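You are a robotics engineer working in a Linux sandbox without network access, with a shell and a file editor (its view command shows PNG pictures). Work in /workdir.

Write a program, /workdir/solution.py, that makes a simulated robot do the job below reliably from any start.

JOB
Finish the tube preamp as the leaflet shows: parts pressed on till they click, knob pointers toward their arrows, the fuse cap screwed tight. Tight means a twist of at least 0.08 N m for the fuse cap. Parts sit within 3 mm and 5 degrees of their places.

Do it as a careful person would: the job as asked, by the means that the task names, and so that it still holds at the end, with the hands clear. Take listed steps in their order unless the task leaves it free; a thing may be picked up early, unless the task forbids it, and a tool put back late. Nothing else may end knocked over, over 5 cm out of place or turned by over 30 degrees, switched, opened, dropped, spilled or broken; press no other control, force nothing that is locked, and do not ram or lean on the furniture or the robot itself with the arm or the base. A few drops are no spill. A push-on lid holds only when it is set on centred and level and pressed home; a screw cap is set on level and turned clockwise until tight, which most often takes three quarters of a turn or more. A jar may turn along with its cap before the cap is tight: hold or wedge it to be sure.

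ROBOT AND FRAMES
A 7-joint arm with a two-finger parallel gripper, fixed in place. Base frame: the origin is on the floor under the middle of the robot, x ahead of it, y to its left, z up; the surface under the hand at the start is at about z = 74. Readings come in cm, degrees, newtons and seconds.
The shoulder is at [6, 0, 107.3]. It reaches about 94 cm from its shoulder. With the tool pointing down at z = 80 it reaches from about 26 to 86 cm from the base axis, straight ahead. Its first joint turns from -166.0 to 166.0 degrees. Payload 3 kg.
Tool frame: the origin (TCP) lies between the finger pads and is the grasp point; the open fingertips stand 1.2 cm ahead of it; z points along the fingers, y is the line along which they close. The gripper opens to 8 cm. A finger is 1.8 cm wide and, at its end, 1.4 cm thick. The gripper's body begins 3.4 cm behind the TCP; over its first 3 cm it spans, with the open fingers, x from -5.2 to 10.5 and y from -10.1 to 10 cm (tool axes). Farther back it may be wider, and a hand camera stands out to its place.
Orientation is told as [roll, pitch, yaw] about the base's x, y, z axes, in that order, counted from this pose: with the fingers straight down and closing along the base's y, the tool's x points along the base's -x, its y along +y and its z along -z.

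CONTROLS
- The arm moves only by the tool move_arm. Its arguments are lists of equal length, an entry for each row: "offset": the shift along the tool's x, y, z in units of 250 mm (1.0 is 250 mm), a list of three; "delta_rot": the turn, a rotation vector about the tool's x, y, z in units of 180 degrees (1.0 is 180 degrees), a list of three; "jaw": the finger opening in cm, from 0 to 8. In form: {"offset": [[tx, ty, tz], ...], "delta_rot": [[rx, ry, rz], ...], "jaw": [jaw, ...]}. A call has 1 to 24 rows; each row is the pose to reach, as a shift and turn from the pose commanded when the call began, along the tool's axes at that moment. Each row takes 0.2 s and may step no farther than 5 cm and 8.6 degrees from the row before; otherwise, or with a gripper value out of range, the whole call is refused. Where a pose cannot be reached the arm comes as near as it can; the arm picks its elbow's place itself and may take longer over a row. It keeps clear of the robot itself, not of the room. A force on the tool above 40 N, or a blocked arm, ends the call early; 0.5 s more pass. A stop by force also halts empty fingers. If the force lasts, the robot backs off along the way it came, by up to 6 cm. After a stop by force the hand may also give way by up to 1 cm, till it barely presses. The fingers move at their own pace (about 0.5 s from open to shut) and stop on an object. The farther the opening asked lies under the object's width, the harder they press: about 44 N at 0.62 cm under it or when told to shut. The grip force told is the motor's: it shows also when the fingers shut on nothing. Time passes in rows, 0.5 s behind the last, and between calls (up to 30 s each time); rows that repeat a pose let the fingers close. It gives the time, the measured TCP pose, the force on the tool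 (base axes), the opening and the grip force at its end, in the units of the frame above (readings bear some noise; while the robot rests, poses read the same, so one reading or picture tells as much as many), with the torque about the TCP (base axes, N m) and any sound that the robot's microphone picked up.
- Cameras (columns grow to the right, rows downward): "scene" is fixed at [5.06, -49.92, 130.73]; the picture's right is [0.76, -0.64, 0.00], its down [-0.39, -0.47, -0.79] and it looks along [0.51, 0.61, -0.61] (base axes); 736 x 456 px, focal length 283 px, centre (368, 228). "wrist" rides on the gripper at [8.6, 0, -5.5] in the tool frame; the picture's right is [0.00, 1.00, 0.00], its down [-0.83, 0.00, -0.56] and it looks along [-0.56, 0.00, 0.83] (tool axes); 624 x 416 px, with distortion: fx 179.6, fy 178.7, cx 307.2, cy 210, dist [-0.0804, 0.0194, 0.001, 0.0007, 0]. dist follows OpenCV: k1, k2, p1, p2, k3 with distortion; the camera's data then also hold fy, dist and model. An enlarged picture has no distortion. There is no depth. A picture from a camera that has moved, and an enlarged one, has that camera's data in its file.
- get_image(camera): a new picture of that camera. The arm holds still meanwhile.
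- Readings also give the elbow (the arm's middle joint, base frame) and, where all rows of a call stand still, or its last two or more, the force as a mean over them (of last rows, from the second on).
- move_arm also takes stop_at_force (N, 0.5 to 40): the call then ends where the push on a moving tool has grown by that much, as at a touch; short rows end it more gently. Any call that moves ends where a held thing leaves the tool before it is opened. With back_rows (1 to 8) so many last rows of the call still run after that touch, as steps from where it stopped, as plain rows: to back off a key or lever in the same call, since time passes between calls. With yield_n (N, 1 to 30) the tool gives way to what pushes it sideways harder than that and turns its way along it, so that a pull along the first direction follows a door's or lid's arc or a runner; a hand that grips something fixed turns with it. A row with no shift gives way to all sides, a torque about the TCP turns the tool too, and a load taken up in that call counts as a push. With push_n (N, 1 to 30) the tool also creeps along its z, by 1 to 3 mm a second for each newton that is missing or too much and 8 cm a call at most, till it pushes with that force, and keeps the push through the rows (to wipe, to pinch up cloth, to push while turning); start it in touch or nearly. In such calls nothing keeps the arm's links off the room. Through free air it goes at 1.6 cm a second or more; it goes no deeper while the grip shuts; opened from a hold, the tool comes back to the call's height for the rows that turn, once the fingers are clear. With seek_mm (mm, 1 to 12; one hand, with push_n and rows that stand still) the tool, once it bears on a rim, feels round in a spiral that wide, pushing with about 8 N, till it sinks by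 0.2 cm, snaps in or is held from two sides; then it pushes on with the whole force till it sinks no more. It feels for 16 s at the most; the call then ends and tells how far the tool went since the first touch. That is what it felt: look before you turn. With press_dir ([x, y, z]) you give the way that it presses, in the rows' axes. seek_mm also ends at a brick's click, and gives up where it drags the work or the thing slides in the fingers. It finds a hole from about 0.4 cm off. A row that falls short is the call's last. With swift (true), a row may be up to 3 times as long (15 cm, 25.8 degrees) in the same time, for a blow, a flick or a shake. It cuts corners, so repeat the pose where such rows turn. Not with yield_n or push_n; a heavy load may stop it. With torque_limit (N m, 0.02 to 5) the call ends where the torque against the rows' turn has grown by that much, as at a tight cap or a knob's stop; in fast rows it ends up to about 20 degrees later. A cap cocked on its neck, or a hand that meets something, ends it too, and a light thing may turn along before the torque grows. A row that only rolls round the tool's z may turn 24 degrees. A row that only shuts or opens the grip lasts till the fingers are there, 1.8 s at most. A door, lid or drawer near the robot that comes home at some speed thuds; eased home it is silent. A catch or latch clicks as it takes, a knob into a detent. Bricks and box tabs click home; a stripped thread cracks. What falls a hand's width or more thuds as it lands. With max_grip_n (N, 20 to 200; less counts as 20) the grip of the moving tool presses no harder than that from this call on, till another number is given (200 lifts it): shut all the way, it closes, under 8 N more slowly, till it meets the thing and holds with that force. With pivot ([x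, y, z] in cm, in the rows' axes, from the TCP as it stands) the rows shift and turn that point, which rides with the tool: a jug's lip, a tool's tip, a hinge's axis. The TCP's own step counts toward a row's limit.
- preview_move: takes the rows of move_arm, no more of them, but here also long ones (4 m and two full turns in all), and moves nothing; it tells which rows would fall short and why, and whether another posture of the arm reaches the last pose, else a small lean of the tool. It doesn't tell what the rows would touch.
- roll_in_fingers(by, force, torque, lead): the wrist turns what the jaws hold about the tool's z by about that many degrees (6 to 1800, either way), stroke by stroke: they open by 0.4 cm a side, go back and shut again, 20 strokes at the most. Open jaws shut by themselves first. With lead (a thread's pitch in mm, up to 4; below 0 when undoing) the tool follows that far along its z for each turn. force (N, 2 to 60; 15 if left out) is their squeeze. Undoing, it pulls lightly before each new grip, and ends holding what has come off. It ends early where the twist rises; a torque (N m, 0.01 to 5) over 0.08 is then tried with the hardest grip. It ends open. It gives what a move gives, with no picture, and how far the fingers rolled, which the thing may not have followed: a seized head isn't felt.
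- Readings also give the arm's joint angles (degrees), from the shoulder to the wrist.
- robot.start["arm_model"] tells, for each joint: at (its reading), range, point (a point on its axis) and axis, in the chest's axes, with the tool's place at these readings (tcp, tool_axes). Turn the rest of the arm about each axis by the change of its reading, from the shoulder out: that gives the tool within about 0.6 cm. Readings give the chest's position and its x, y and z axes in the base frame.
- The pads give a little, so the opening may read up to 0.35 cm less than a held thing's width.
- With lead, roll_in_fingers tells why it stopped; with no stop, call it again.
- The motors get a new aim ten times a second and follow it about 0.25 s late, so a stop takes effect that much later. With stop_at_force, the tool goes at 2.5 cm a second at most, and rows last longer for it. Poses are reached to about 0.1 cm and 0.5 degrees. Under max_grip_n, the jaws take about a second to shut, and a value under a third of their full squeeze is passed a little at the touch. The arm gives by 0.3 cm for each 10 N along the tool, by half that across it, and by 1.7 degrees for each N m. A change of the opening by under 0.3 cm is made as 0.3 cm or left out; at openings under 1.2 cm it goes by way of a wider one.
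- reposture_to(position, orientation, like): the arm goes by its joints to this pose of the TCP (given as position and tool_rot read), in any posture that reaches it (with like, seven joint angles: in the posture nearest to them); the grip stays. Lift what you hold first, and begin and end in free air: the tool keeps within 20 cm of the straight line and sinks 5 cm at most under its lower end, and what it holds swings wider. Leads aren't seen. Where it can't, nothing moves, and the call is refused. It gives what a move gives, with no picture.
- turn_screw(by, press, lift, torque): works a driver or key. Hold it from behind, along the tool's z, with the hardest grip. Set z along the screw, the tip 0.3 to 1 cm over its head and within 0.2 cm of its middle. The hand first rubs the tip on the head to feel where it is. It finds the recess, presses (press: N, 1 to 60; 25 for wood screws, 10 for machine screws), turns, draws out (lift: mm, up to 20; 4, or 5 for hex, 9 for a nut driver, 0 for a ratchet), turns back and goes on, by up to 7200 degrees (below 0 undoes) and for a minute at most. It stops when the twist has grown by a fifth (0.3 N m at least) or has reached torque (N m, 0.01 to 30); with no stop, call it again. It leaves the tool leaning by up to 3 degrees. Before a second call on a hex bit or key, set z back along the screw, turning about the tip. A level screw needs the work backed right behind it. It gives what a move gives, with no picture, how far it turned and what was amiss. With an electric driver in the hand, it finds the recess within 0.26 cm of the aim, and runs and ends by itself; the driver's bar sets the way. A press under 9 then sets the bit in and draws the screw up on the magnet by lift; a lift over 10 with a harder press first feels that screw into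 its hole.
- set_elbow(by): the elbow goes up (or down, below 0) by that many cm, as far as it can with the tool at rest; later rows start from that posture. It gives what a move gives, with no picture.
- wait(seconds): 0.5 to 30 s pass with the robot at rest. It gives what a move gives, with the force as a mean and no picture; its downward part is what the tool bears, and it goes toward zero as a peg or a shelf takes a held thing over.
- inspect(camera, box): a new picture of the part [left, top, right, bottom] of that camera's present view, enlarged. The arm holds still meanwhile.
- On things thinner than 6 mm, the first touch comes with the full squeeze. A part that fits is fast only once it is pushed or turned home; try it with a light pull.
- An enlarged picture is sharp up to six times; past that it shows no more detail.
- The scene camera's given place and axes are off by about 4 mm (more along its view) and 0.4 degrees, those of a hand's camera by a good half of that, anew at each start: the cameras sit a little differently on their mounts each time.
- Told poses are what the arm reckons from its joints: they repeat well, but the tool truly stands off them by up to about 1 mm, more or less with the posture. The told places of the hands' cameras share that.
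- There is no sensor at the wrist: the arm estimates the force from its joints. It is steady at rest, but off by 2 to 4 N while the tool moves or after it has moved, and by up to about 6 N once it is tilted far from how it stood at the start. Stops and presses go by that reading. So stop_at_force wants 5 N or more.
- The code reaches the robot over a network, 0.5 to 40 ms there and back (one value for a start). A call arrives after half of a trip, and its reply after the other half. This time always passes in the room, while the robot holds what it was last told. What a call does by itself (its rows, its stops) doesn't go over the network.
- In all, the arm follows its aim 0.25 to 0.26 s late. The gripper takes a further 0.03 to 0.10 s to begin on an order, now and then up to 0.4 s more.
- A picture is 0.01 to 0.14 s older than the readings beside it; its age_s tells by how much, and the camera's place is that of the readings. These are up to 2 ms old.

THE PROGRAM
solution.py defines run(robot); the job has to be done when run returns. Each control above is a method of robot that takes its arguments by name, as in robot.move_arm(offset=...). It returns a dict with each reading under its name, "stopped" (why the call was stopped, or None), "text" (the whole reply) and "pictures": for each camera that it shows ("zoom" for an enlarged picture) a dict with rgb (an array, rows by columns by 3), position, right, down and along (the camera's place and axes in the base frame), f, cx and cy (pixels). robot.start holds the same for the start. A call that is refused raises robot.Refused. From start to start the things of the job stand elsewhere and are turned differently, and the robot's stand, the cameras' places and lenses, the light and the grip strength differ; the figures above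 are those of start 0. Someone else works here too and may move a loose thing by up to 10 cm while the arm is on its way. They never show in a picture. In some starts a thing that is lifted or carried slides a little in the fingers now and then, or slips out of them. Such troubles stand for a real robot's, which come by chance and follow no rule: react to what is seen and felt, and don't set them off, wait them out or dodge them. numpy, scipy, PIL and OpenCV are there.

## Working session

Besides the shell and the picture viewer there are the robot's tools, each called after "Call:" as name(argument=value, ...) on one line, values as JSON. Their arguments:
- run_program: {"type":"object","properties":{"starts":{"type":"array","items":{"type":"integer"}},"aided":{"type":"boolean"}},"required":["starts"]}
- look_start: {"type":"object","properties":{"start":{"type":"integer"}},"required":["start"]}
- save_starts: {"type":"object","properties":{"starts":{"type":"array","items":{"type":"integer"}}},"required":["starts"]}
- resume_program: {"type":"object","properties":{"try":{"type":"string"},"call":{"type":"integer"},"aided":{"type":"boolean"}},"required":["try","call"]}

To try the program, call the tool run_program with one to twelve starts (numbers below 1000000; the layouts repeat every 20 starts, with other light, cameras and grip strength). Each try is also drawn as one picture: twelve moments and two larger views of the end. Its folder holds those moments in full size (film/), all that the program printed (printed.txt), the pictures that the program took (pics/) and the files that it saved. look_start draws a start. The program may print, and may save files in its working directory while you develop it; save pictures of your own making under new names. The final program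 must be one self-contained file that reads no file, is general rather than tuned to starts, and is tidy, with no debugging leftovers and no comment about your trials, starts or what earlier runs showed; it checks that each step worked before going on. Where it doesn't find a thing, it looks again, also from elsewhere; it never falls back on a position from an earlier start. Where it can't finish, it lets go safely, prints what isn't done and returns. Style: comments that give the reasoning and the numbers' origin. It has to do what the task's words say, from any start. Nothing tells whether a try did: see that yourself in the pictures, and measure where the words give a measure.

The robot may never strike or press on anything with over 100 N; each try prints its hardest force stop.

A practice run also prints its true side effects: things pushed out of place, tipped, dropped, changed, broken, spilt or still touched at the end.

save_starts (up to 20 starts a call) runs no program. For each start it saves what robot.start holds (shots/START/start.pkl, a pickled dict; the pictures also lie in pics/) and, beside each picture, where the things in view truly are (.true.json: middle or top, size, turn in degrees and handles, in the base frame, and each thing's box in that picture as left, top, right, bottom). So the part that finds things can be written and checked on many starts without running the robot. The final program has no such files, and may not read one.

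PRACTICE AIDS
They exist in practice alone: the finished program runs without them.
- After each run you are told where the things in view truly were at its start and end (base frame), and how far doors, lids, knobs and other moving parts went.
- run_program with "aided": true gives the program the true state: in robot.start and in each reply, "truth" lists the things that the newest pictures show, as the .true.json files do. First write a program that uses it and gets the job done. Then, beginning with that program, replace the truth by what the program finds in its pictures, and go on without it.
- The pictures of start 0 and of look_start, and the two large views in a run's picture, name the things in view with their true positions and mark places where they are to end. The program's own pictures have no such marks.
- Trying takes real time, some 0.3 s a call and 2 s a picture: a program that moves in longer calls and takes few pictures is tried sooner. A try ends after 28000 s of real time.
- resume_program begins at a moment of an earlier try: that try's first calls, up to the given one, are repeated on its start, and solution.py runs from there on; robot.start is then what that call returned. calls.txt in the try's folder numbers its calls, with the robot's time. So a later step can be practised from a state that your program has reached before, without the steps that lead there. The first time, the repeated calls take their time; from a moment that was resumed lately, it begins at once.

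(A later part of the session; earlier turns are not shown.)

```bash
cd /workdir; cat src/40_finding.py src/50_arm.py
```

```text
# ---------------------------------------------------------------------------------------------
# Finding things of which the place is not known yet
# ---------------------------------------------------------------------------------------------

def features(tone):
    """Lightness and two hues. The hues count threefold: the light changes them least."""
    red, green, blue = np.moveaxis(np.asarray(tone, np.float32), -1, 0)
    return np.stack([(red + green + blue) / 3, 3 * (red - green), 3 * (green - blue)], -1)


def match_fixture(fixture, views, centre, span, step, yaws):
    """Correlates a fixture's painting with a plan view, within `span` of the centre pose.

    Returns the best pose and its normalised correlation; what no view shows adds nothing to it.
    """
    extent = np.hypot(*np.abs([patch[:2] for patch in fixture.patches]).max((0, 2)))
    inner, border = int(span / step), int(extent / step) + 1
    ticks = step * np.arange(-inner - border, inner + border + 1)
    tone, shown = plan_view(views, carry(centre, grid(ticks, ticks, [fixture.level])))
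    shown = shown.reshape(len(ticks), len(ticks), 1).astype(np.float32)
    plan = features(tone).reshape(len(ticks), len(ticks), 3) * shown
    cells = grid(ticks[inner:-inner], ticks[inner:-inner], [0]).reshape(2 * border + 1, -1, 3)

    def total(image, kernel):
        return cv2.matchTemplate(np.float32(image), np.float32(kernel), cv2.TM_CCORR)

    best = centre, -1.0
    for yaw in yaws:
        x, y, _ = np.moveaxis(cells @ spin(Z, yaw), -1, 0)
        painting = np.zeros(cells.shape)
        for (x0, x1), (y0, y1), colour in fixture.patches:
            painting[(x0 < x) & (x < x1) & (y0 < y) & (y < y1)] = colour
        mask = painting[..., :1] > 0
        painting = features(painting)
        painting = (painting - painting[mask[..., 0]].mean(0)) * mask
        count = np.maximum(total(shown, mask), 1)
        product, scatter = total(plan, painting), total((plan ** 2).sum(2), mask)
        for channel in range(3):
            level = total(plan[..., channel], mask)
            product -= level * total(shown, painting[..., channel]) / count
            scatter -= level ** 2 / count
        energy = (painting ** 2).sum()
        # The floor under the scatter keeps a blank place from matching by its grain.
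        score = product / np.sqrt(energy * np.maximum(scatter, 0.2 * energy))
        cell = np.unravel_index(score.argmax(), score.shape)
        if score[cell] > best[1]:
            place = step * (np.array([*cell, inner]) - inner)
            best = centre @ pose(spin(Z, yaw), place), float(score[cell])
    return best


class Spotter:
    """Scores many guesses of a part's place and axis at once, against several views."""

    def __init__(self, kind, views, solids, blur):
        self.kind, self.views, self.solids = kind, kind.prepared(views), solids
        tone, low, high = kind.paint or (None, 0, kind.height)
        body = grid([0], 0.55 * kind.radius_at(high) * np.arange(-1, 2), np.linspace(low, high, 4))
        # For every 10 degrees between the axis and the line of sight: 32 points of the outline
        # and 12 of the body, flattened to complex numbers (along the axis as it appears, across).
        places, tangents = [], []
        for turn in spin(Y, np.arange(0.01, 181, 10)):
            rows = kind.outline(kind.middle + 30 * turn @ Z)
            share = np.cumsum(rows[:, 7])
            rows = rows[np.searchsorted(share, (np.arange(32) + 0.5) / 32 * share[-1])]
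            flat = -turn @ X + 1j * Y
            places.append((np.vstack([rows[:, :3], body]) - kind.middle) @ flat)
            tangents.append(rows[:, 3:6] @ flat)
        self.places, self.tangents = np.complex64(places), np.complex64(tangents)
        self.edges, self.tints = [], []
        for view in self.views:
            pixels = max(blur * view.scale, 0.7)
            # An edge is told by its doubled angle, so that its two senses count alike.
            dx, dy = (cv2.Sobel(view.tone, cv2.CV_32F, *way) / 4 for way in ((1, 0), (0, 1)))
            doubled = -((dx + 1j * dy) ** 2).mean(2)
            doubled *= 1.5 * pixels / (np.abs(doubled) + FAINT ** 2)
            edges = cv2.GaussianBlur(np.float32(np.dstack([doubled.real, doubled.imag])), (0, 0), pixels)
            # Many edges close together count no more than a single clear one.
            self.edges.append(edges / np.maximum(length(edges), 1)[..., None])
            tint = view.tint(tone, kind.gloss) if tone else np.ones_like(view.tone[..., :1])
            self.tints.append(cv2.GaussianBlur(tint, (0, 0), pixels)[..., None])

    def shown(self, view, middles):
        shown = view.contains(view.project(middles))
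        fronts = middles[shown] + self.kind.radius * unit(view.eye - middles[shown])
        shown[shown] = view.shows(fronts, self.solids)
        return shown

    def tinted(self, middles):
        """How much of the part's tone the views show at these points."""
        shown = [self.shown(view, middles) for view in self.views]
        tints = [view.sample(view.project(middles), tint)[:, 0]
                 for view, tint in zip(self.views, self.tints)]
        return np.multiply(shown, tints).sum(0) / (np.sum(shown, 0) + 0.5)

    def score(self, middles, axes):
        total, count = np.zeros(len(middles)), np.zeros(len(middles))
        for view, edges, tint in zip(self.views, self.edges, self.tints):
            shown = self.shown(view, middles)
            middle, axis, sight = middles[shown], axes[shown], unit(view.eye - middles[shown])
            across = unit(np.cross(axis, sight))
            centre, along, side = (np.complex64(view.project(middle + way) @ (1, 1j))[:, None]
                                   for way in (0, np.cross(sight, across), across))
            along, side = along - centre, side - centre
            entry = np.rint(angle_of((axis * sight).sum(1)) / 10)
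            place, tangent = self.places[entry.astype(int)], self.tangents[entry.astype(int)]
            pixels = centre + place.real * along + place.imag * side
            pixels = np.stack([pixels.real, pixels.imag], -1)
            doubled = (tangent.real * along + tangent.imag * side) ** 2
            found = view.sample(pixels[:, :32], edges)
            agreement = found[..., 0] * doubled.real + found[..., 1] * doubled.imag
            agreement = (agreement / (np.abs(doubled) + 1e-6)).mean(1)
            tinted = view.sample(pixels[:, 32:], tint).mean((1, 2))
            total[shown] += np.sqrt(np.maximum(agreement, 0) * (0.1 + tinted))
            count[shown] += 1
        return (total / (count + 0.2)) ** 2  # by the roots, so that the views have to agree


def resting_poses(kind, places, solids):
    """Middles and axes of a part that stands, lies or leans at each of the places (x, y)."""
    def rise(tilt):
        return ((kind.middle - kind.skin) @ spin(Y, tilt)[2]).max()

    rests = [(Z, rise(0)), (Z, rise(0) - kind.pins[0]), (-Z, rise(180))]  # the second: in a rack
    for yaw in range(0, 360, 20):
        rests += [(spin(Z, yaw) @ spin(Y, tilt) @ Z, rise(tilt)) for tilt in (68, 90, 112)]
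        rests.append((spin(Z, yaw) @ X, rise(90) + 0.6))  # across a rim
    floor = floor_under(places, solids)
    middles = np.vstack([np.c_[places, floor + height] for _, height in rests])
    return middles, np.repeat([axis for axis, _ in rests], len(places), 0)


def floor_under(places, solids):
    """The height of the highest wide, level top at each place (x, y)."""
    floor = np.full(len(places), TABLE)
    for solid in solids:
        top = solid.frame[2, 3] + solid.half[2]
        if solid.frame[2, 2] > 0.999 and solid.half[:2].min() > 1.4 and not solid.is_round:
            under = solid.distance(np.c_[places, np.full(len(places), top)]) < 0.01
            floor[under] = np.maximum(floor[under], top)
    return floor


UPRIGHT = 0.98  # the cosine of 11 degrees, which is as far as fits of standing parts err
LOOSE = np.array([0.5, 0.5, 0.5, 10, 10, 10])  # the spread of a part that has been spotted
WIDE_REACHES, FINE_REACHES = (0.5, 0.35, 0.25, 0.15, 0.1, 0.07), (0.2, 0.12, 0.08, 0.05, 0.04)


def tint_of(kind, frame, views, solids):
    """How well (0 to 1) the views show a part's own tone on it; a middling value if it has none."""
    if kind.paint is None:
        return 0.7
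    tone, low, high = kind.paint
    body = carry(frame, np.vstack([ring(0, 0, height, 0.5 * kind.radius_at(high), count=6)[:, :3]
                                   for height in np.linspace(low, high, 5)]))
    tints = [view.sample(view.project(body), view.tint(tone, kind.gloss))
             [view.shows(body + kind.radius * unit(view.eye - body), solids)] for view in views]
    return float(np.vstack(tints).sum() / max(sum(map(len, tints)), 1))


def fit_part(kind, frame, views, solids, reaches=FINE_REACHES, spread=LOOSE):
    """Fits a part's outline; returns its pose and how sure (0 to 1) it is to be that part."""
    middle = point_of(frame, kind.middle)
    views = [view for view in kind.prepared(views) if view.contains(view.project(middle))]
    solids = [solid for solid in solids if solid.distance(middle) < 10]  # the views are steep
    if not views:
        return frame, 0.0
    frame, share = fit(kind, frame, views, spread, reaches, solids)
    return frame, share * min(0.5 + tint_of(kind, frame, views, solids), 1)


def read_pointer(frame, views):
    """An upright knob's pose, turned so that its y axis runs along its pointer.

    The pointer is where the top is palest. Its direction is then taken from its two long
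    edges alone, since an error of 0.03 in the knob's place would count as 3 degrees.
    """
    turned = frame @ pose(spin(Z, np.arange(0, 360, 4)))
    stripes = carry(turned, grid([0], (0.5, 0.65, 0.8), [POINTER.level]))
    tones = plan_view(views, stripes.reshape(-1, 3))[0]
    frame = turned[(tones.min(1) / (tones.max(1) + 0.1)).reshape(-1, 3).sum(1).argmax()]
    turns = []
    for view in views:
        stripe, share = fit(POINTER, frame, [view], (0.2, 0.01, 0.01, 0.01, 0.01, 20),
                            (0.1, 0.06, 0.04, 0.03, 0.02), about=frame @ pose(place=(0, 0.5, 2)))
        turns.append((turn_between(frame, stripe)[2], share + 1e-6))
    angles, shares = np.transpose(turns)
    return frame @ pose(spin(Z, np.average(angles, weights=shares ** 4)))


def read_ends(frame, views, solids):
    """The cap's pose with its ends the right way round, which its outline does not tell.

    The hole in its foot is about half as light as the face round it; its top is even.
    """
    flipped = frame @ pose(spin(X, 180), FUSE_CAP.height * Z)
    centre, rim = (ring(0, 0, 0, radius, count=12)[:, :3] for radius in (0.3, 0.87))

    def hollowness(frame):
        total = 0.0
        for view in views:
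            facing = unit(frame[:3, 3] - view.eye) @ frame[:3, 2]
            if facing > 0.15 and view.shows(carry(frame, centre), solids).all():
                inner, outer = (np.median(view.sample(view.project(carry(frame, points))))
                                for points in (centre, rim))
                total += facing * (0.85 - inner / outer)
        return total

    return max(frame, flipped, key=hollowness)


def fit_standing(kind, frame, views, solids):
    """Fits a part that stands at a known height."""
    spread = np.array([0.4, 0.4, 0.01, 0.01, 0.01, 0.01])
    frame, sure = fit_part(kind, frame, views, solids, (0.3, *FINE_REACHES), spread)
    return read_pointer(frame, views) if kind.pointer else frame, sure


def fits_in(kind, frame, solids):
    """Whether a part could be at a pose: its axis may not run into any solid. The lowest 1.5 of
    an upright one don't count, since it may stand in a hole."""
    heights = np.linspace(1.5 if frame[2, 2] > UPRIGHT else 0.8, kind.height - 0.5, 8)
    return clearance(solids, carry(frame, heights[:, None] * Z), 1) > 0.2 * kind.radius


def spot_parts(kind, views, centre, span, solids, count, apart):
    """Poses of parts of a kind within `span` of a point, and how sure each is; the best first.

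    Resting poses on a grid are scored against blurred edges, and `count` of the best, at least
    `apart` from each other or turned differently, are then fitted.
    """
    step = min(0.5, kind.radius, span / 7)
    places = grid(*[np.arange(at - span, at + span, step) for at in centre[:2]])
    places = places[length(places - centre[:2]) < span]
    spotter = Spotter(kind, views, solids, 0.4 * step)
    floor = floor_under(places, solids)
    lying, standing = (np.c_[places, floor + up] for up in (kind.radius + 0.3, kind.height / 2))
    free = clearance(solids, lying[:, None], 1) > 0.3 * kind.radius
    places = places[free & (np.maximum(spotter.tinted(lying), spotter.tinted(standing)) > 0.1)]
    if len(places) == 0:
        return []
    middles, axes = resting_poses(kind, places, solids)
    chunks = np.array_split(np.arange(len(middles)), len(middles) // 20000 + 1)
    scores = np.concatenate([spotter.score(middles[chunk], axes[chunk]) for chunk in chunks])
    found, rest = [], np.argsort(-scores)
    while len(rest) and len(found) < count:
        middle, axis = middles[rest[0]], axes[rest[0]]
        frame = pose(swing(Z, axis), middle - axis * kind.height / 2)
        found.append(fit_part(kind, frame, views, solids, (0.25, 0.15, 0.1, 0.07)))
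        rest = rest[(length(middles[rest] - middle) > apart) | (length(axes[rest] - axis) > apart / 2)]
    return sorted(found, key=lambda spotted: -spotted[1])


def pin_down(kind, views, centre, span, solids):
    """Poses that a part near a point may have in close views, and how sure each is.

    A spotted pose may be end for end, or shifted along the axis from one ring to the next,
    so those are tried too.
    """
    fits = []
    for frame, _ in spot_parts(kind, views, centre, span, solids, 30, 0.6)[:3]:
        for flip, shift in grid((0, 180), (-0.5, 0, 0.5)):
            change = pose(spin(X, flip), kind.middle + shift * Z) @ pose(place=-kind.middle)
            fits.append(fit_part(kind, frame @ change, views, solids))
    return [(frame, sure) for frame, sure in fits if fits_in(kind, frame, solids)]


def at_rest(kind, frame, solids):
    """A fitted pose, tidied by what is known of a part that rests on something.

    One that nearly stands on an end does so, and one whose ends are within a fit's error of lying
    flat lies flat. One that lies gets a level y axis, so that grips counted from it close
    level. None is sunk into the floor, which is where fits err most.
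    """
    def sunk(frame):
        skin = carry(frame, kind.skin)
        return (floor_under(skin[:, :2], solids) - skin[:, 2]).max()

    def turned(rotation):
        return pose(rotation, point_of(frame, kind.middle) - rotation @ kind.middle)

    axis, ends = frame[:3, 2], np.array([0 * Z, kind.height * Z])
    if abs(axis[2]) > UPRIGHT:
        tidy = turned(swing(axis, np.sign(axis[2]) * Z) @ frame[:3, :3])
        return shifted(tidy, Z * sunk(tidy)) if abs(sunk(tidy)) < 0.3 else tidy
    heading = spin(Z, bearing_of(axis))
    flat = turned(heading @ spin(Y, 90 + kind.taper))
    flat = shifted(flat, Z * sunk(flat))
    if length(carry(flat, ends) - carry(frame, ends)).max() < 0.3:
        return flat
    tidy = turned(heading @ spin(Y, angle_of(axis[2])))
    return shifted(tidy, Z * sunk(tidy)) if 0 < sunk(tidy) < 0.3 else tidy
# ---------------------------------------------------------------------------------------------
# The robot
# ---------------------------------------------------------------------------------------------

class Trouble(Exception):
    """A step went wrong in a way that another attempt may mend."""


OPEN = 8.0
FORCE_STEP = 10  # a touch; the force reading wanders by up to 4 N either way while moving

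# The hand in the tool frame: its body, a box on one side, the camera and its bracket on the
# other, then the wrist with its handle.
HAND = [box((-2.3, 2.3), (-10.2, 10.2), (-6, -3.4)), box((-3.2, 3.2), (-10.2, 10.2), (-11, -6)),
        box((-5.2, -2.3), (-1.7, 1.7), (-8.2, -4.3)), box((7.3, 10.7), (-1.6, 1.6), (-8.3, -5)),
        box((2.5, 8), (-1.6, 1.6), (-9.6, -7.2)),
        post(0, 0, 5, (-30, -11)), box((-3, 3), (-9, 0), (-16, -11))]
HAND_SKIN = [solid.skin(spacing) for solid, spacing in zip(HAND, (1, 1.6, 1, 1, 1.6, 2.5, 2))]
FOREARM_RADIUS = 8


# One finger, from its pad outward; it thickens toward the hand.
FINGER = [box((-0.9, 0.9), (0, thick), z)
          for thick, z in ((1.45, (-0.6, 1.2)), (2.05, (-1.5, -0.6)), (2.6, (-3.4, -1.5)))]
FINGER_SKIN = [solid.skin(spacing) for solid, spacing in zip(FINGER, (0.45, 0.7, 0.9))]


def fingers(opening):
    return [solid.at(pose(spin(Z, side)) @ pose(place=Y * opening / 2))
            for solid in FINGER for side in (0, 180)]


def room_for(skins, tools, solids, enough):
    """The clearance of point clouds that ride on the tool, at each of its poses."""
    return np.min([clearance(solids, carry(tools, skin), enough) for skin in skins], 0)


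class Kinematics:
    """The arm's model, to tell ahead which poses it reaches and by which way."""

    def __init__(self, start):
        model = start["arm_model"]
        chest = pose(np.transpose(start["chest axes"]), start["chest position"])
        self.zero = np.array(model["at"], float)
        self.low, self.high = np.array(model["range"], float).T + [[4], [-4]]
        # Straighter than 36, the elbow no longer adds to the reach. Bent, it keeps a reserve,
        # since near the shoulder it has to bend further as the hand rises.
        self.low[3], self.high[3] = 36, self.high[3] - 4
        self.low[5] = 12  # in line with the forearm, the wrist flips over
        self.points = carry(chest, np.array(model["point"]))
        self.axes = unit(np.array(model["axis"]) @ chest[:3, :3].T)
        tool_axes = Rotation.from_matrix(np.transpose(model["tool_axes"])).as_matrix()
        self.tool = chest @ pose(tool_axes, model["tcp"])
        self.shoulder = self.points[0]

    def forward(self, joints):
        """For rows of joint angles: the tool's poses, and each joint's place and axis."""
        chain, points, axes = pose(), [], []
        for point, axis, angle in zip(self.points, self.axes, (joints - self.zero).T):
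            rotation = spin(axis, angle)
            chain = chain @ pose(rotation, point - rotation @ point)
            points.append(point_of(chain, point))
            axes.append(chain[:, :3, :3] @ axis)
        return chain @ self.tool, np.stack(points, 1), np.stack(axes, 1)

    def bearing(self, places):
        return bearing_of(places - self.shoulder)

    def solve(self, tools, joints=None):
        """Joint angles for tool poses, by damped least squares; and which are reached."""
        if joints is None:  # the elbow up, the arm toward the goal, the hand turned to suit
            joints = np.tile([0.0, 20, 0, 110, 0, 50, 0], (len(tools), 1))
            yaw = np.degrees(np.arctan2(-tools[:, 1, 0] - tools[:, 0, 1],
                                        tools[:, 1, 1] - tools[:, 0, 0]))
            middle = (self.low[6] + self.high[6]) / 2
            joints[:, 0] = self.bearing(tools[:, :3, 3])
            joints[:, 6] = middle + wrap(joints[:, 0] - yaw - middle)
        joints = np.clip(np.broadcast_to(joints, (len(tools), 7)), self.low, self.high)
        lever = 20  # cm of shift that count as much as a radian
        for _ in range(40):
            now, points, axes = self.forward(joints)
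            turn = Rotation.from_matrix(tools[:, :3, :3] @ now[:, :3, :3].transpose(0, 2, 1))
            error = np.c_[tools[:, :3, 3] - now[:, :3, 3], lever * turn.as_rotvec()]
            if length(error).max() < 0.01:
                break
            effect = np.dstack([np.cross(axes, now[:, None, :3, 3] - points), lever * axes])
            for _ in range(2):  # the second time without the joints that ran into a limit
                damped = effect.transpose(0, 2, 1) @ effect + np.eye(6)
                step = np.degrees(effect @ np.linalg.solve(damped, error[..., None]))[..., 0]
                effect[np.where(step < 0, joints <= self.low, joints >= self.high)] = 0
            step /= np.maximum(1, np.abs(step).max(1, keepdims=True) / 15)
            joints = np.clip(joints + step, self.low, self.high)
        return joints, length(error) < 0.05

    def ease(self, joints):
        """How far the joint nearest to a limit is from it."""
        return np.minimum(joints - self.low, self.high - joints).min(-1)

    def forearm_room(self, joints, solids):
        points = self.forward(joints)[1]
        bones = points[:, 4:5] + np.linspace(0, 1, 5)[:, None] * (points[:, 3:4] - points[:, 4:5])
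        return clearance(solids, bones, 2 * FOREARM_RADIUS) - FOREARM_RADIUS


def straight_line(start, end, step, turn_step=6):
    """Poses from one pose (left out) to another, no farther apart than the steps."""
    way, turn = end[:3, 3] - start[:3, 3], turn_between(start, end)
    count = int(max(length(way) / step, length(turn) / turn_step)) + 1
    share = np.arange(1, count + 1) / count
    return pose(start[:3, :3] @ spin(turn, share), start[:3, 3] + share[:, None] * way)


class Arm:
    """The robot's controls in terms of poses, and its latest readings."""

    def __init__(self, robot):
        self.robot = robot
        self.model = Kinematics(robot.start)
        self.sounds = []
        self.note(robot.start)
        self.jaw, self.home = OPEN, (self.tool, self.joints)
        self.mount, self.light = np.zeros(6), np.ones(3)
        self.optics = robot.start["pictures"]["wrist"]
        axes = np.transpose([self.optics[name] for name in ("right", "down", "along")])
        self.lens = np.linalg.inv(self.tool) @ pose(axes, self.optics["position"])

    def note(self, reply):
        rotation = Rotation.from_euler("xyz", reply["tool_rot"], degrees=True).as_matrix()
        self.tool = pose(rotation @ DOWN, reply["position"])
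        self.joints = np.array(reply["joint angles"], float)
        self.width, self.stopped = reply["gripper_width"], reply["stopped"]
        self.force = np.array(reply.get("mean force", reply["force"]))
        self.sounds.append(str(reply.get("heard", "")))

    def heard(self, sound, since):
        return any(sound in sounds for sounds in self.sounds[since:])

    def rows(self, tools):
        """Tool poses as the rows of a call.

        They are told from the measured pose, while the arm counts them from the commanded one,
        so each call also takes out the error that the one before has left.
        """
        offsets = (tools[:, :3, 3] - self.tool[:3, 3]) @ self.tool[:3, :3]
        return dict(offset=(offsets / 25).tolist(), jaw=[float(self.jaw)] * len(tools),
                    delta_rot=(turn_between(self.tool, tools) / 180).tolist())

    def follow(self, tools, **options):
        """Runs through tool poses; returns False where a call was stopped or fell short."""
        # 20 rows of 7 degrees stay under the half turn that a rotation vector can tell.
        for rows in np.array_split(tools, -(-len(tools) // 20)):
            lead_in = straight_line(self.tool, rows[0], 4.5, 8)
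            if len(lead_in) > 3:
                return False
            self.note(self.robot.move_arm(**self.rows(np.vstack([lead_in, rows[1:]])), **options))
            if self.stopped:
                return False
        return True

    def move(self, goal, step=1.5, **options):
        return self.follow(straight_line(self.tool, goal, step), **options)

    def stay(self, rows, **options):
        self.follow(np.tile(self.tool, (rows, 1, 1)), **options)

    def set_jaw(self, opening, **options):
        self.jaw = min(opening, OPEN)
        self.stay(3, **options)

    def misses(self, goal, distance, angle):
        return (length(goal[:3, 3] - self.tool[:3, 3]) > distance
                or length(turn_between(self.tool, goal)) > angle)

    def settle(self, goal):
        """Moves to a pose and trims away what the joints' friction leaves, about 0.1 cm."""
        for _ in range(4):
            if not self.move(goal) or not self.misses(goal, 0.06, 0.4):
                return

    def feel_to(self, goal):
        """Moves slowly, ready to stop at a touch; returns whether it got there."""
        for _ in range(2):  # a stop that the noise has caused does not come twice in a row
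            if self.move(goal, 0.5, stop_at_force=FORCE_STEP):
                break
        return not self.misses(goal, 0.3, 2)

    def reposture(self, goal, joints):
        """Goes to a pose by the joints; returns False where the arm refuses."""
        angles = Rotation.from_matrix(goal[:3, :3] @ DOWN).as_euler("xyz", degrees=True)
        try:
            self.note(self.robot.reposture_to(position=goal[:3, 3].tolist(),
                                              orientation=angles.tolist(), like=joints.tolist()))
        except self.robot.Refused:
            return False
        return True

    def look(self, point, radius):
        """An enlarged wrist picture of what lies within `radius` of a point."""
        self.stay(1)  # a picture may be 0.14 s old, so the arm has to be at rest
        optics = self.optics
        height, width = optics["rgb"].shape[:2]
        seen = point_of(np.linalg.inv(self.tool @ self.lens), point)
        depth = max(seen[2], 1)
        spread = (seen[:2] ** 2).sum() / depth ** 2
        bent = seen[:2] / depth * (1 + optics["dist"][0] * spread + optics["dist"][1] * spread ** 2)
        # Enlarging more than six times shows no more.
        half = np.clip(optics["f"] * radius / depth, height / 12, height / 2)
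        half = half * np.array([width / height, 1])
        middle = np.clip(optics["f"] * bent + (optics["cx"], optics["cy"]),
                         half, (width, height) - half)
        corners = np.rint(np.r_[middle - half, middle + half]).astype(int)
        reply = self.robot.inspect(camera="wrist", box=corners.tolist())
        hand = [solid.at(self.tool) for solid in fingers(self.width) + HAND[:1]]
        return View(reply["pictures"]["zoom"], self.mount, hand, self.light)
```

```bash
cd /workdir; cat src/60_planning.py
```

```text
# ---------------------------------------------------------------------------------------------
# Planning
# ---------------------------------------------------------------------------------------------

@dataclass(eq=False)
class Part:
    kind: Kind
    frame: np.ndarray  # where it was last seen
    lost: bool = False  # it has to be looked for before it is taken
    confirmed: bool = False  # a close look has just shown that it has not moved
    socket: tuple = None  # where it is installed

    @property
    def middle(self):
        return point_of(self.frame, self.kind.middle)

    @property
    def upright(self):
        return self.frame[2, 2] > UPRIGHT


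class World:
    """Where the fixtures and the parts are, and what the hand holds."""

    def __init__(self):
        self.fixtures, self.parts = {}, []
        self.held = self.grip = self.in_hand = None  # a part, and its pose in the tool frame
        self.blanks = []  # where a part seemed to be, but the fingers closed on nothing

    def place(self, fixture, frame):
        """Notes a fixture's pose; what is installed on the chassis goes with it."""
        for part in self.parts:
            if fixture is CHASSIS and part.socket:
                part.frame = frame @ np.linalg.inv(self.fixtures[CHASSIS]) @ part.frame
        self.fixtures[fixture] = frame

    def solids(self, *without):
        things = list(self.fixtures.items())
        things += [(part.kind, part.frame) for part in self.parts
                   if not part.lost and part not in (*without, self.held)]
        return [solid.at(frame) for shape, frame in things for solid in shape.solids]

    def on_deck(self):
        """What may hide the chassis's marks: its power transformer, and the parts on it."""
        return [POWER_TRANSFORMER.at(self.fixtures[CHASSIS]),
                *[solid.at(part.frame) for part in self.parts if part.socket
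                  for solid in part.kind.solids]]

    def loose(self, kind=None):
        return [part for part in self.parts if part.socket is None and kind in (None, part.kind)]

    def installed(self, kind, socket):
        return next((part for part in self.parts
                     if part.kind is kind and part.socket == socket), None)

    def seat(self, socket, height):
        """The pose of a part whose foot is that high over the deck, at a socket."""
        return self.fixtures[CHASSIS] @ pose(place=(*socket, DECK + height))


TRAVEL_ROOM = 2.5  # kept from everything while the arm moves fast
HOVER = 7.0  # the hand comes down on a part, or with one, from this far above
# The room wanted at a grip, since fits are good to about 0.1 and poses to half a degree: for
# the fingers, for the hand's body, and between the open fingers and the part itself.
FINGER_ROOM, HAND_ROOM, JAW_ROOM = 0.1, 0.3, 0.25
AMPLE = 0.35  # more room than this beyond what is wanted is of no more use


@dataclass
class Grip:
    taking: np.ndarray  # the tool's pose as it closes
    pose: np.ndarray  # the tool in the part's frame, once the fingers have set the part straight
    width: float  # of the part between the fingers
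    opening: float
    room: float  # beyond what is wanted
    merit: float

    @property
    def lean(self):
        """The angle between the fingers and the part's axis; 0 is from its top."""
        return tilt_of(self.pose)


@dataclass
class Move:
    """How to take a part, and the pose that it is to be brought to, at a socket or not."""
    part: Part
    grip: Grip
    goal: np.ndarray
    socket: tuple


def way_out(tools):
    """As nearly up as the tool can go without its fingers moving toward the part."""
    closing = tools[..., :3, 1]
    return unit(Z - closing[..., 2:] * closing)


def tilt_of(tools):
    return angle_of(-tools[..., 2, 2])


def finger_room(tools, openings, solids):
    sides = pose(spin(Z, [0, 180]))[:, None] @ pose(place=np.reshape(openings, (-1, 1)) * Y / 2)
    return room_for(FINGER_SKIN, tools @ sides, solids, 1).min(0)


def grip_poses(roll, turn, lean, skew, hold, short, aside):
    """Tool poses in a part's frame.

    The tool is turned about the part's axis, leans from it, and is rolled about its own z: by 0
    or 180 to close across the part, by 90 or 270 to close on its ends, and by `skew` more. Its
    grasp point stays `short` of the axis and `aside` from it, at the height `hold`.
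    """
    rotation = spin(Z, turn) @ spin(Y, -lean) @ DOWN @ spin(Z, roll + skew)
    return pose(rotation, hold[:, None] * Z) @ pose(place=aside[:, None] * X - short[:, None] * Z)


class Planner:
    def __init__(self, arm, world):
        self.arm, self.model, self.world = arm, arm.model, world
        self.dice = np.random.default_rng(0)

    def riders(self):
        """Point clouds of all that moves with the tool."""
        skins = HAND_SKIN + [np.vstack([solid.skin(1) for solid in fingers(self.arm.width)])]
        if self.world.held:
            skins.append(carry(self.world.in_hand, self.world.held.kind.skin))
        return skins

    def route(self, goal, joints):
        """Up, across and down to a pose, as low as is clear; or None.

        The way across is straight in the joints, so that the wrist turns the way it can.
        """
        model, solids, riders = self.model, self.world.solids(), self.riders()
        step = 2 if self.world.held else 4  # a part that slips out is not to be flung far
        for rise in (0, 3, 6, 10, 15, 21):
            ends = np.array([self.arm.tool, goal])
            ends[:, 2, 3] = ends[:, 2, 3].max() + rise
            postures, reached = model.solve(ends, np.array([self.arm.joints, joints]))
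            ends[~reached] = model.forward(postures)[0][~reached]  # as near as the arm gets
            for count in range(2, 200):
                angles = np.linspace(*postures, count)
                across = model.forward(angles)[0]
                across[:, 2, 3] = np.maximum(across[:, 2, 3], ends[:, 2, 3].min())
                if (length(np.diff(across[:, :3, 3], axis=0)).max() < step
                        and length(turn_between(across[:-1], across[1:])).max() < 7):
                    break
            across[-1] = ends[1]
            if (room_for(riders, across, solids, TRAVEL_ROOM).min() >= TRAVEL_ROOM
                    and model.forearm_room(angles, solids).min() > 0):
                return ends[0], across[1:], postures[1]
        return None

    def viewpoints(self, points, distance, count, without=None, avoid=()):
        """Tool poses, with their joints, that show the points from `count` different sides."""
        target, solids = points.mean(0), self.world.solids()
        # The camera sees from 12 degrees before the tool's z to the fingers, at 55 behind it.
        margin = np.degrees(np.arctan(length(points - target).max() / distance))
        sights = np.linspace(min(margin - 8, 22), max(50 - margin, 22), 3)
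        tilt, yaw, sight, away = grid((0, 15, 30), np.arange(0, 360, 30), sights,
                                      distance * np.array([1, 1.3])).T
        rotations = spin(Z, self.model.bearing(target)) @ spin(Y, -tilt) @ spin(Z, yaw) @ DOWN
        ways = (rotations @ spin(Y, -sight))[:, :, 2]
        eyes = target - away[:, None] * ways
        tools = pose(rotations, eyes - rotations @ self.arm.lens[:3, 3])
        joints, good = self.model.solve(tools)
        good &= room_for(self.riders(), tools, solids, 2) >= 2
        good &= (self.model.ease(joints) > 2) & (ways[:, 2] < -0.6)
        hidden = np.zeros((len(eyes), len(points)), bool)
        for solid in self.world.solids(without):
            hidden |= solid.hides(np.tile(points, (len(eyes), 1)),
                                  np.repeat(eyes, len(points), 0)).reshape(hidden.shape)
        merit = (-3 * hidden.mean(1) - 2 * ways[:, 2] - away / distance - tilt / 200
                 - np.abs(joints - self.arm.joints).max(1) / 900)
        chosen, taken = [], [unit(target - eye) for eye in avoid]
        while len(chosen) < count and good.any():
            # Two lines of sight tell the depth well from about 40 degrees apart.
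            apart = np.min([np.full(len(ways), 0.7)] + [length(ways - way) for way in taken], 0)
            best = np.argmax(np.where(good, merit + 2 * apart, -np.inf))
            chosen.append((tools[best], joints[best]))
            taken.append(ways[best])
            good[best] = False
        return sorted(chosen, key=lambda view: abs(view[1][6] - self.arm.joints[6]))

    def judge(self, tools, widths, openings, solids):
        """For tool poses at which a grip closes or opens: the room to spare, and a merit."""
        rooms = [np.full(len(tools), AMPLE)]
        for raised in (tools, shifted(tools, 3 * way_out(tools))):
            rooms += [finger_room(raised, gap, solids) - FINGER_ROOM for gap in (widths, openings)]
            rooms.append((room_for(HAND_SKIN, raised, solids, 1.5) - HAND_ROOM) / 2)
        room, merit = np.min(rooms, 0), -tilt_of(tools) / 100
        # The joints take long to work out, so that is left out for the hopeless poses.
        hopeful = room > min(room.max(), 0) - 0.6
        joints, _ = self.model.solve(tools[hopeful])
        reached = self.model.forward(joints)[0]
        miss = (length(reached[:, :3, 3] - tools[hopeful, :3, 3])
                + length(turn_between(reached, tools[hopeful])) / 3)
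        ease = np.minimum(self.model.ease(joints), 30)
        room[hopeful] = np.min([room[hopeful], np.where(miss > 0.05, -0.3 - miss / 3, ease / 15),
                                self.model.forearm_room(joints, solids) / 3], 0)
        merit[hopeful] += ease / 40
        room[~hopeful] -= 1
        return room, merit + 6 * room

    def grips(self, part, roll, values, solids):
        """Grips for rows of (turn, lean, skew, hold, short, aside, gap); the best first."""
        kind, by_ends = part.kind, roll % 180 != 0
        turn, lean, skew, hold, short, aside, gap = values.T
        tools = part.frame @ grip_poses(roll, turn, lean, skew, hold, short, aside)
        straight = np.full_like(lean, 90) if by_ends else lean
        # But for the pointer of a standing knob, a part is alike all round its axis.
        poses = grip_poses(roll, turn * (kind.pointer and part.upright), straight, 0 * skew,
                           hold, short, aside)
        widths = np.full_like(gap, kind.height if by_ends else kind.width)
        openings = np.minimum(np.maximum(widths, 2 * kind.radius) + gap, OPEN)
        room, merit = self.judge(tools, widths, openings, solids)
        body = [solid.at(part.frame) for solid in kind.solids]
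        own = np.minimum(finger_room(tools, openings, body) - JAW_ROOM,
                         room_for(HAND_SKIN[:3], tools, body, 1) - HAND_ROOM)
        # Shallow and crooked grips are the less sure, and a grip on the ends than one across.
        merit += (6 * np.minimum(own - room, 0) + np.minimum(own, 0.5) - 1.2 * short ** 2
                  - (skew / 25) ** 2 - ((lean - straight) / 12) ** 2 - np.abs(aside)
                  - (0.5 if by_ends else 0.4 * np.abs(hold - kind.holds[0])))
        return [(Grip(tools[k], poses[k], widths[k], openings[k], min(room[k], own[k]), merit[k]),
                 values[k]) for k in np.argsort(-merit)]

    def top_grips(self, part, leans, solids):
        turns = np.arange(0, 360, 7.5 if part.kind.pointer else 15)
        values = grid(turns, leans, [0], part.kind.holds, [0], [0], (0.7, 1.4, 2.4))
        return [grip for grip, _ in self.grips(part, 0, values, solids)]

    def climb(self, part, roll, low, high, solids):
        """The best grip between bounds, by drawing values ever closer round the best so far."""
        low, high = np.array(low, float), np.array(high, float)
        best = self.grips(part, roll, self.dice.uniform(low, high, (400, 7)), solids)[:10]
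        for spread in (0.2, 0.14, 0.1, 0.07, 0.04):
            values = np.repeat([values for _, values in best], 10, 0)
            values = np.clip(self.dice.normal(values, spread * (high - low)), low, high)
            best = sorted(best + self.grips(part, roll, values, solids),
                          key=lambda found: -found[0].merit)[:10]
        return best[0][0]

    def standing_grip(self, part, leans, solids):
        """A grip to stand up a lying part with: the hand leans over its top, by an angle between
        the two `leans`, with the camera on that side.

        The part's x axis points down, so a turn of 0 comes from above.
        """
        kind = part.kind
        highest = min(max(kind.holds), kind.height - 0.1)
        return self.climb(part, 180, (-40, leans[0], 0, min(kind.holds), 0.2, 0, 0.6),
                          (40, leans[1], 0, highest, kind.short, 0, 2), solids)

    def shifting_grips(self, part, solids):
        """Grips to lay down elsewhere a part that lies or is upside down; the best first."""
        kind, slope = part.kind, angle_of(part.frame[2, 2])
        turn, spans = 40, [np.clip([slope - 40, slope + 40], 35, 150)]
        if slope > 150:  # the hand takes the quarter turn partly before, partly after
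            turn, spans = 180, [(116, 122), (122, 128), (135, 150)]
        grips = [self.climb(part, roll, (-turn, low, -30, 0.2 * kind.height, 0.2, 0, 0.6),
                            (turn, high, 30, 0.8 * kind.height, kind.short, 0, 2), solids)
                 for roll in (0, 180) for low, high in spans]
        if kind.height < OPEN - 1:
            grips += [self.climb(part, roll, (-turn, 75, -15, kind.height / 2, 0.2, -0.55, 0.6),
                                 (turn, 105, 15, kind.height / 2, kind.short, 0.55, 2), solids)
                      for roll in (90, 270)]
        return sorted(grips, key=lambda grip: -grip.merit)

    def on_mat(self, places):
        """Whether places are well on the mat, against which glass shows best."""
        mat = box(*MAT, (-50, 50)).at(self.world.fixtures[BENCH])
        return mat.distance(places) < -2.5

    def rests(self, part, upright):
        """Poses of a part that stands, or lies, on the bench with room around it."""
        places = grid(*[np.arange(*bounds, 2) for bounds in WORK_AREA], [0])
        places = carry(self.world.fixtures[BENCH], places)
        room = clearance(self.world.solids(part)[1:], places[:, None] + Z, 10)  # not the bench top
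        # The hand gets at a place from all sides between 34 and 70 from the shoulder.
        off_reach = np.abs(length((places - self.model.shoulder)[:, :2]) - 52)
        cost = (off_reach / 8 + np.maximum(off_reach - 18, 0) + length(places - part.middle) / 25
                - room - 4 * self.on_mat(places))
        chosen = []
        for index in np.argsort(cost):
            if room[index] > 4.5 and all(length(places[index] - other) > 5 for other in chosen):
                chosen.append(places[index])
        rotation = spin(Y, 0 if upright else 90 + part.kind.taper)
        turned = spin(Z, np.arange(0, 360, 20)) @ rotation
        offsets = turned @ part.kind.middle * (1, 1, 0) + Z * (part.kind.skin @ rotation[2]).min()
        return pose(turned, np.reshape(chosen[:9], (-1, 1, 3)) - offsets).reshape(-1, 4, 4)

    def perches(self, part):
        """Poses of a part that stands near the chassis's edge, beyond which the hand can hang."""
        places = carry(self.world.fixtures[CHASSIS], np.array(PERCHES))
        free = clearance(self.world.solids(part), places[:, None] + 2 * Z, 2) > 1.7
        return pose(spin(Z, np.arange(0, 360, 10)), places[free, None]).reshape(-1, 4, 4)

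    def seats(self, part, socket):
        """Poses of a part at home in a socket; a knob's pointer has to face the back."""
        turns = spin(Z, [0] if part.kind.pointer else np.arange(0, 360, 10))
        return self.world.seat(socket, part.kind.home) @ pose(turns)

    def best_move(self, part, grips, slack, goals, socket=None):
        """The best pair of one of the grips and one of the goals, or None."""
        kind, solids = part.kind, self.world.solids(part)
        grips = [grip for grip in grips if grip.room >= -slack]
        if not grips or len(goals) == 0:
            return None
        appeal = 0.8 * self.on_mat(goals[:, :3, 3])
        if goals[0, 2, 2] < 0.9:  # it is laid down so as to be stood up next, even if it rolls
            lean = 90 if kind.squat else 65
            stand = goals @ grip_poses(180, *np.c_[0, lean, 0, kind.holds[0], kind.short, 0].T)
            appeal += 2 * np.min([self.judge(shifted(stand, aside * goals[:, :3, 1]), kind.width,
                                             kind.width + 2, solids)[1] for aside in (-1.5, 1.5)], 0)
        # Grips that differ only in how they come at the part are alike at the goal.
        distinct = {}
        for grip in grips:
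            distinct.setdefault(((np.round(grip.pose, 3) + 0.0).tobytes(), grip.opening), grip)
        grips = list(distinct.values())[:max(8, 1500 // len(goals))]
        jaws = np.repeat([(grip.width, grip.opening) for grip in grips], len(goals), 0)
        room, merit = self.judge(np.vstack([goals @ grip.pose for grip in grips]), *jaws.T, solids)
        merit = merit.reshape(len(grips), -1) + appeal + [[grip.merit] for grip in grips]
        best = np.where(room >= -slack, merit.ravel(), -np.inf).argmax()
        if room[best] < -slack:
            return None
        return Move(part, grips[best // len(goals)], goals[best % len(goals)], socket)

    def goal_of_held(self, socket):
        """Where to bring the held part as it now lies in the fingers: a socket, or the bench."""
        world, part = self.world, self.world.held
        grip = replace(world.grip, pose=np.linalg.inv(world.in_hand), room=AMPLE)
        choices = ([self.seats(part, socket)] if socket else
                   [self.rests(part, True), self.rests(part, False)])
        for slack in (0.1, 0.4):
            for goals in choices:
                if move := self.best_move(part, [grip], slack, goals):
                    return move.goal
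        raise Trouble(f"there is no room for the hand with the {part.kind.name}")

    def upright_move(self, part, socket, slack, solids):
        """Pressing is surest along the fingers, so a part that can only be had with them leaning
        far is first set down nearer. A fuse needs no pressing and would hardly stand."""
        any_lean = (0, -10, 10, -20, 20, -30, 30)
        choices = [((0,), socket, 0), ((-8, 8), socket, 0), ((-15, 15), socket, 0),
                   ((-22, -15, -8, 0, 8, 15, 22), socket, 0.1)] if socket else []
        choices.append((any_lean, socket if part.kind is FUSE else None, slack))
        for leans, goal, leeway in choices:
            goals = self.seats(part, goal) if goal else self.rests(part, True)
            if move := self.best_move(part, self.top_grips(part, leans, solids), leeway, goals, goal):
                return move
        return None

    def standing_move(self, part, socket, solids):
        """With less lean than 61 the camera meets the bench as the part is taken, and with more
        than 66 the hand does as it is stood there. Squat parts need more, so they are stood up
        higher when their turn has come: on the chassis, the fuse best in its holder."""
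        if not part.kind.squat:
            grip = self.standing_grip(part, (61, 66), solids)
            return self.best_move(part, [grip], -0.1, self.rests(part, True))
        if not socket:
            return None
        grips = [self.standing_grip(part, (lean, lean + 3), solids) for lean in (70, 78, 83, 88)]
        slack = 0.1 if part.kind is FUSE else -0.1  # the fingertips are meant to touch down for it
        return (part.kind is FUSE and self.best_move(part, grips, slack, self.seats(part, socket), socket)
                or self.best_move(part, grips, slack, self.perches(part)))

    def own_move(self, part, socket, slack, solids):
        """The move of a part that gets it farthest toward its socket, or just out of the way."""
        if part.upright:
            return self.upright_move(part, socket, slack, solids)
        return (self.standing_move(part, socket, solids) or self.best_move(
            part, self.shifting_grips(part, solids), slack, self.rests(part, False)))

    def next_move(self, part, socket):
        """The part's own move; or that of a loose neighbour, if the grip is much better then."""
        solids, others = self.world.solids(part), [p for p in self.world.loose() if p is not part]
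        move = self.own_move(part, socket, 0.3, solids)
        if move and move.grip.room > 0.12:
            return move
        freer = self.own_move(part, socket, 0.3, self.world.solids(part, *others))
        if freer and (move is None or freer.grip.room > move.grip.room + 0.1):
            grip = freer.grip
            rooms = [self.judge(grip.taking[None], grip.width, grip.opening, self.world.solids(
                part, *[p for p in others if p is not other]))[0][0] for other in others]
            for index in np.argsort(rooms):
                other = others[index]
                if rooms[index] < grip.room - 0.05 and not other.lost:
                    if aside := self.own_move(other, None, 0, self.world.solids(other)):
                        return aside
        return move
```

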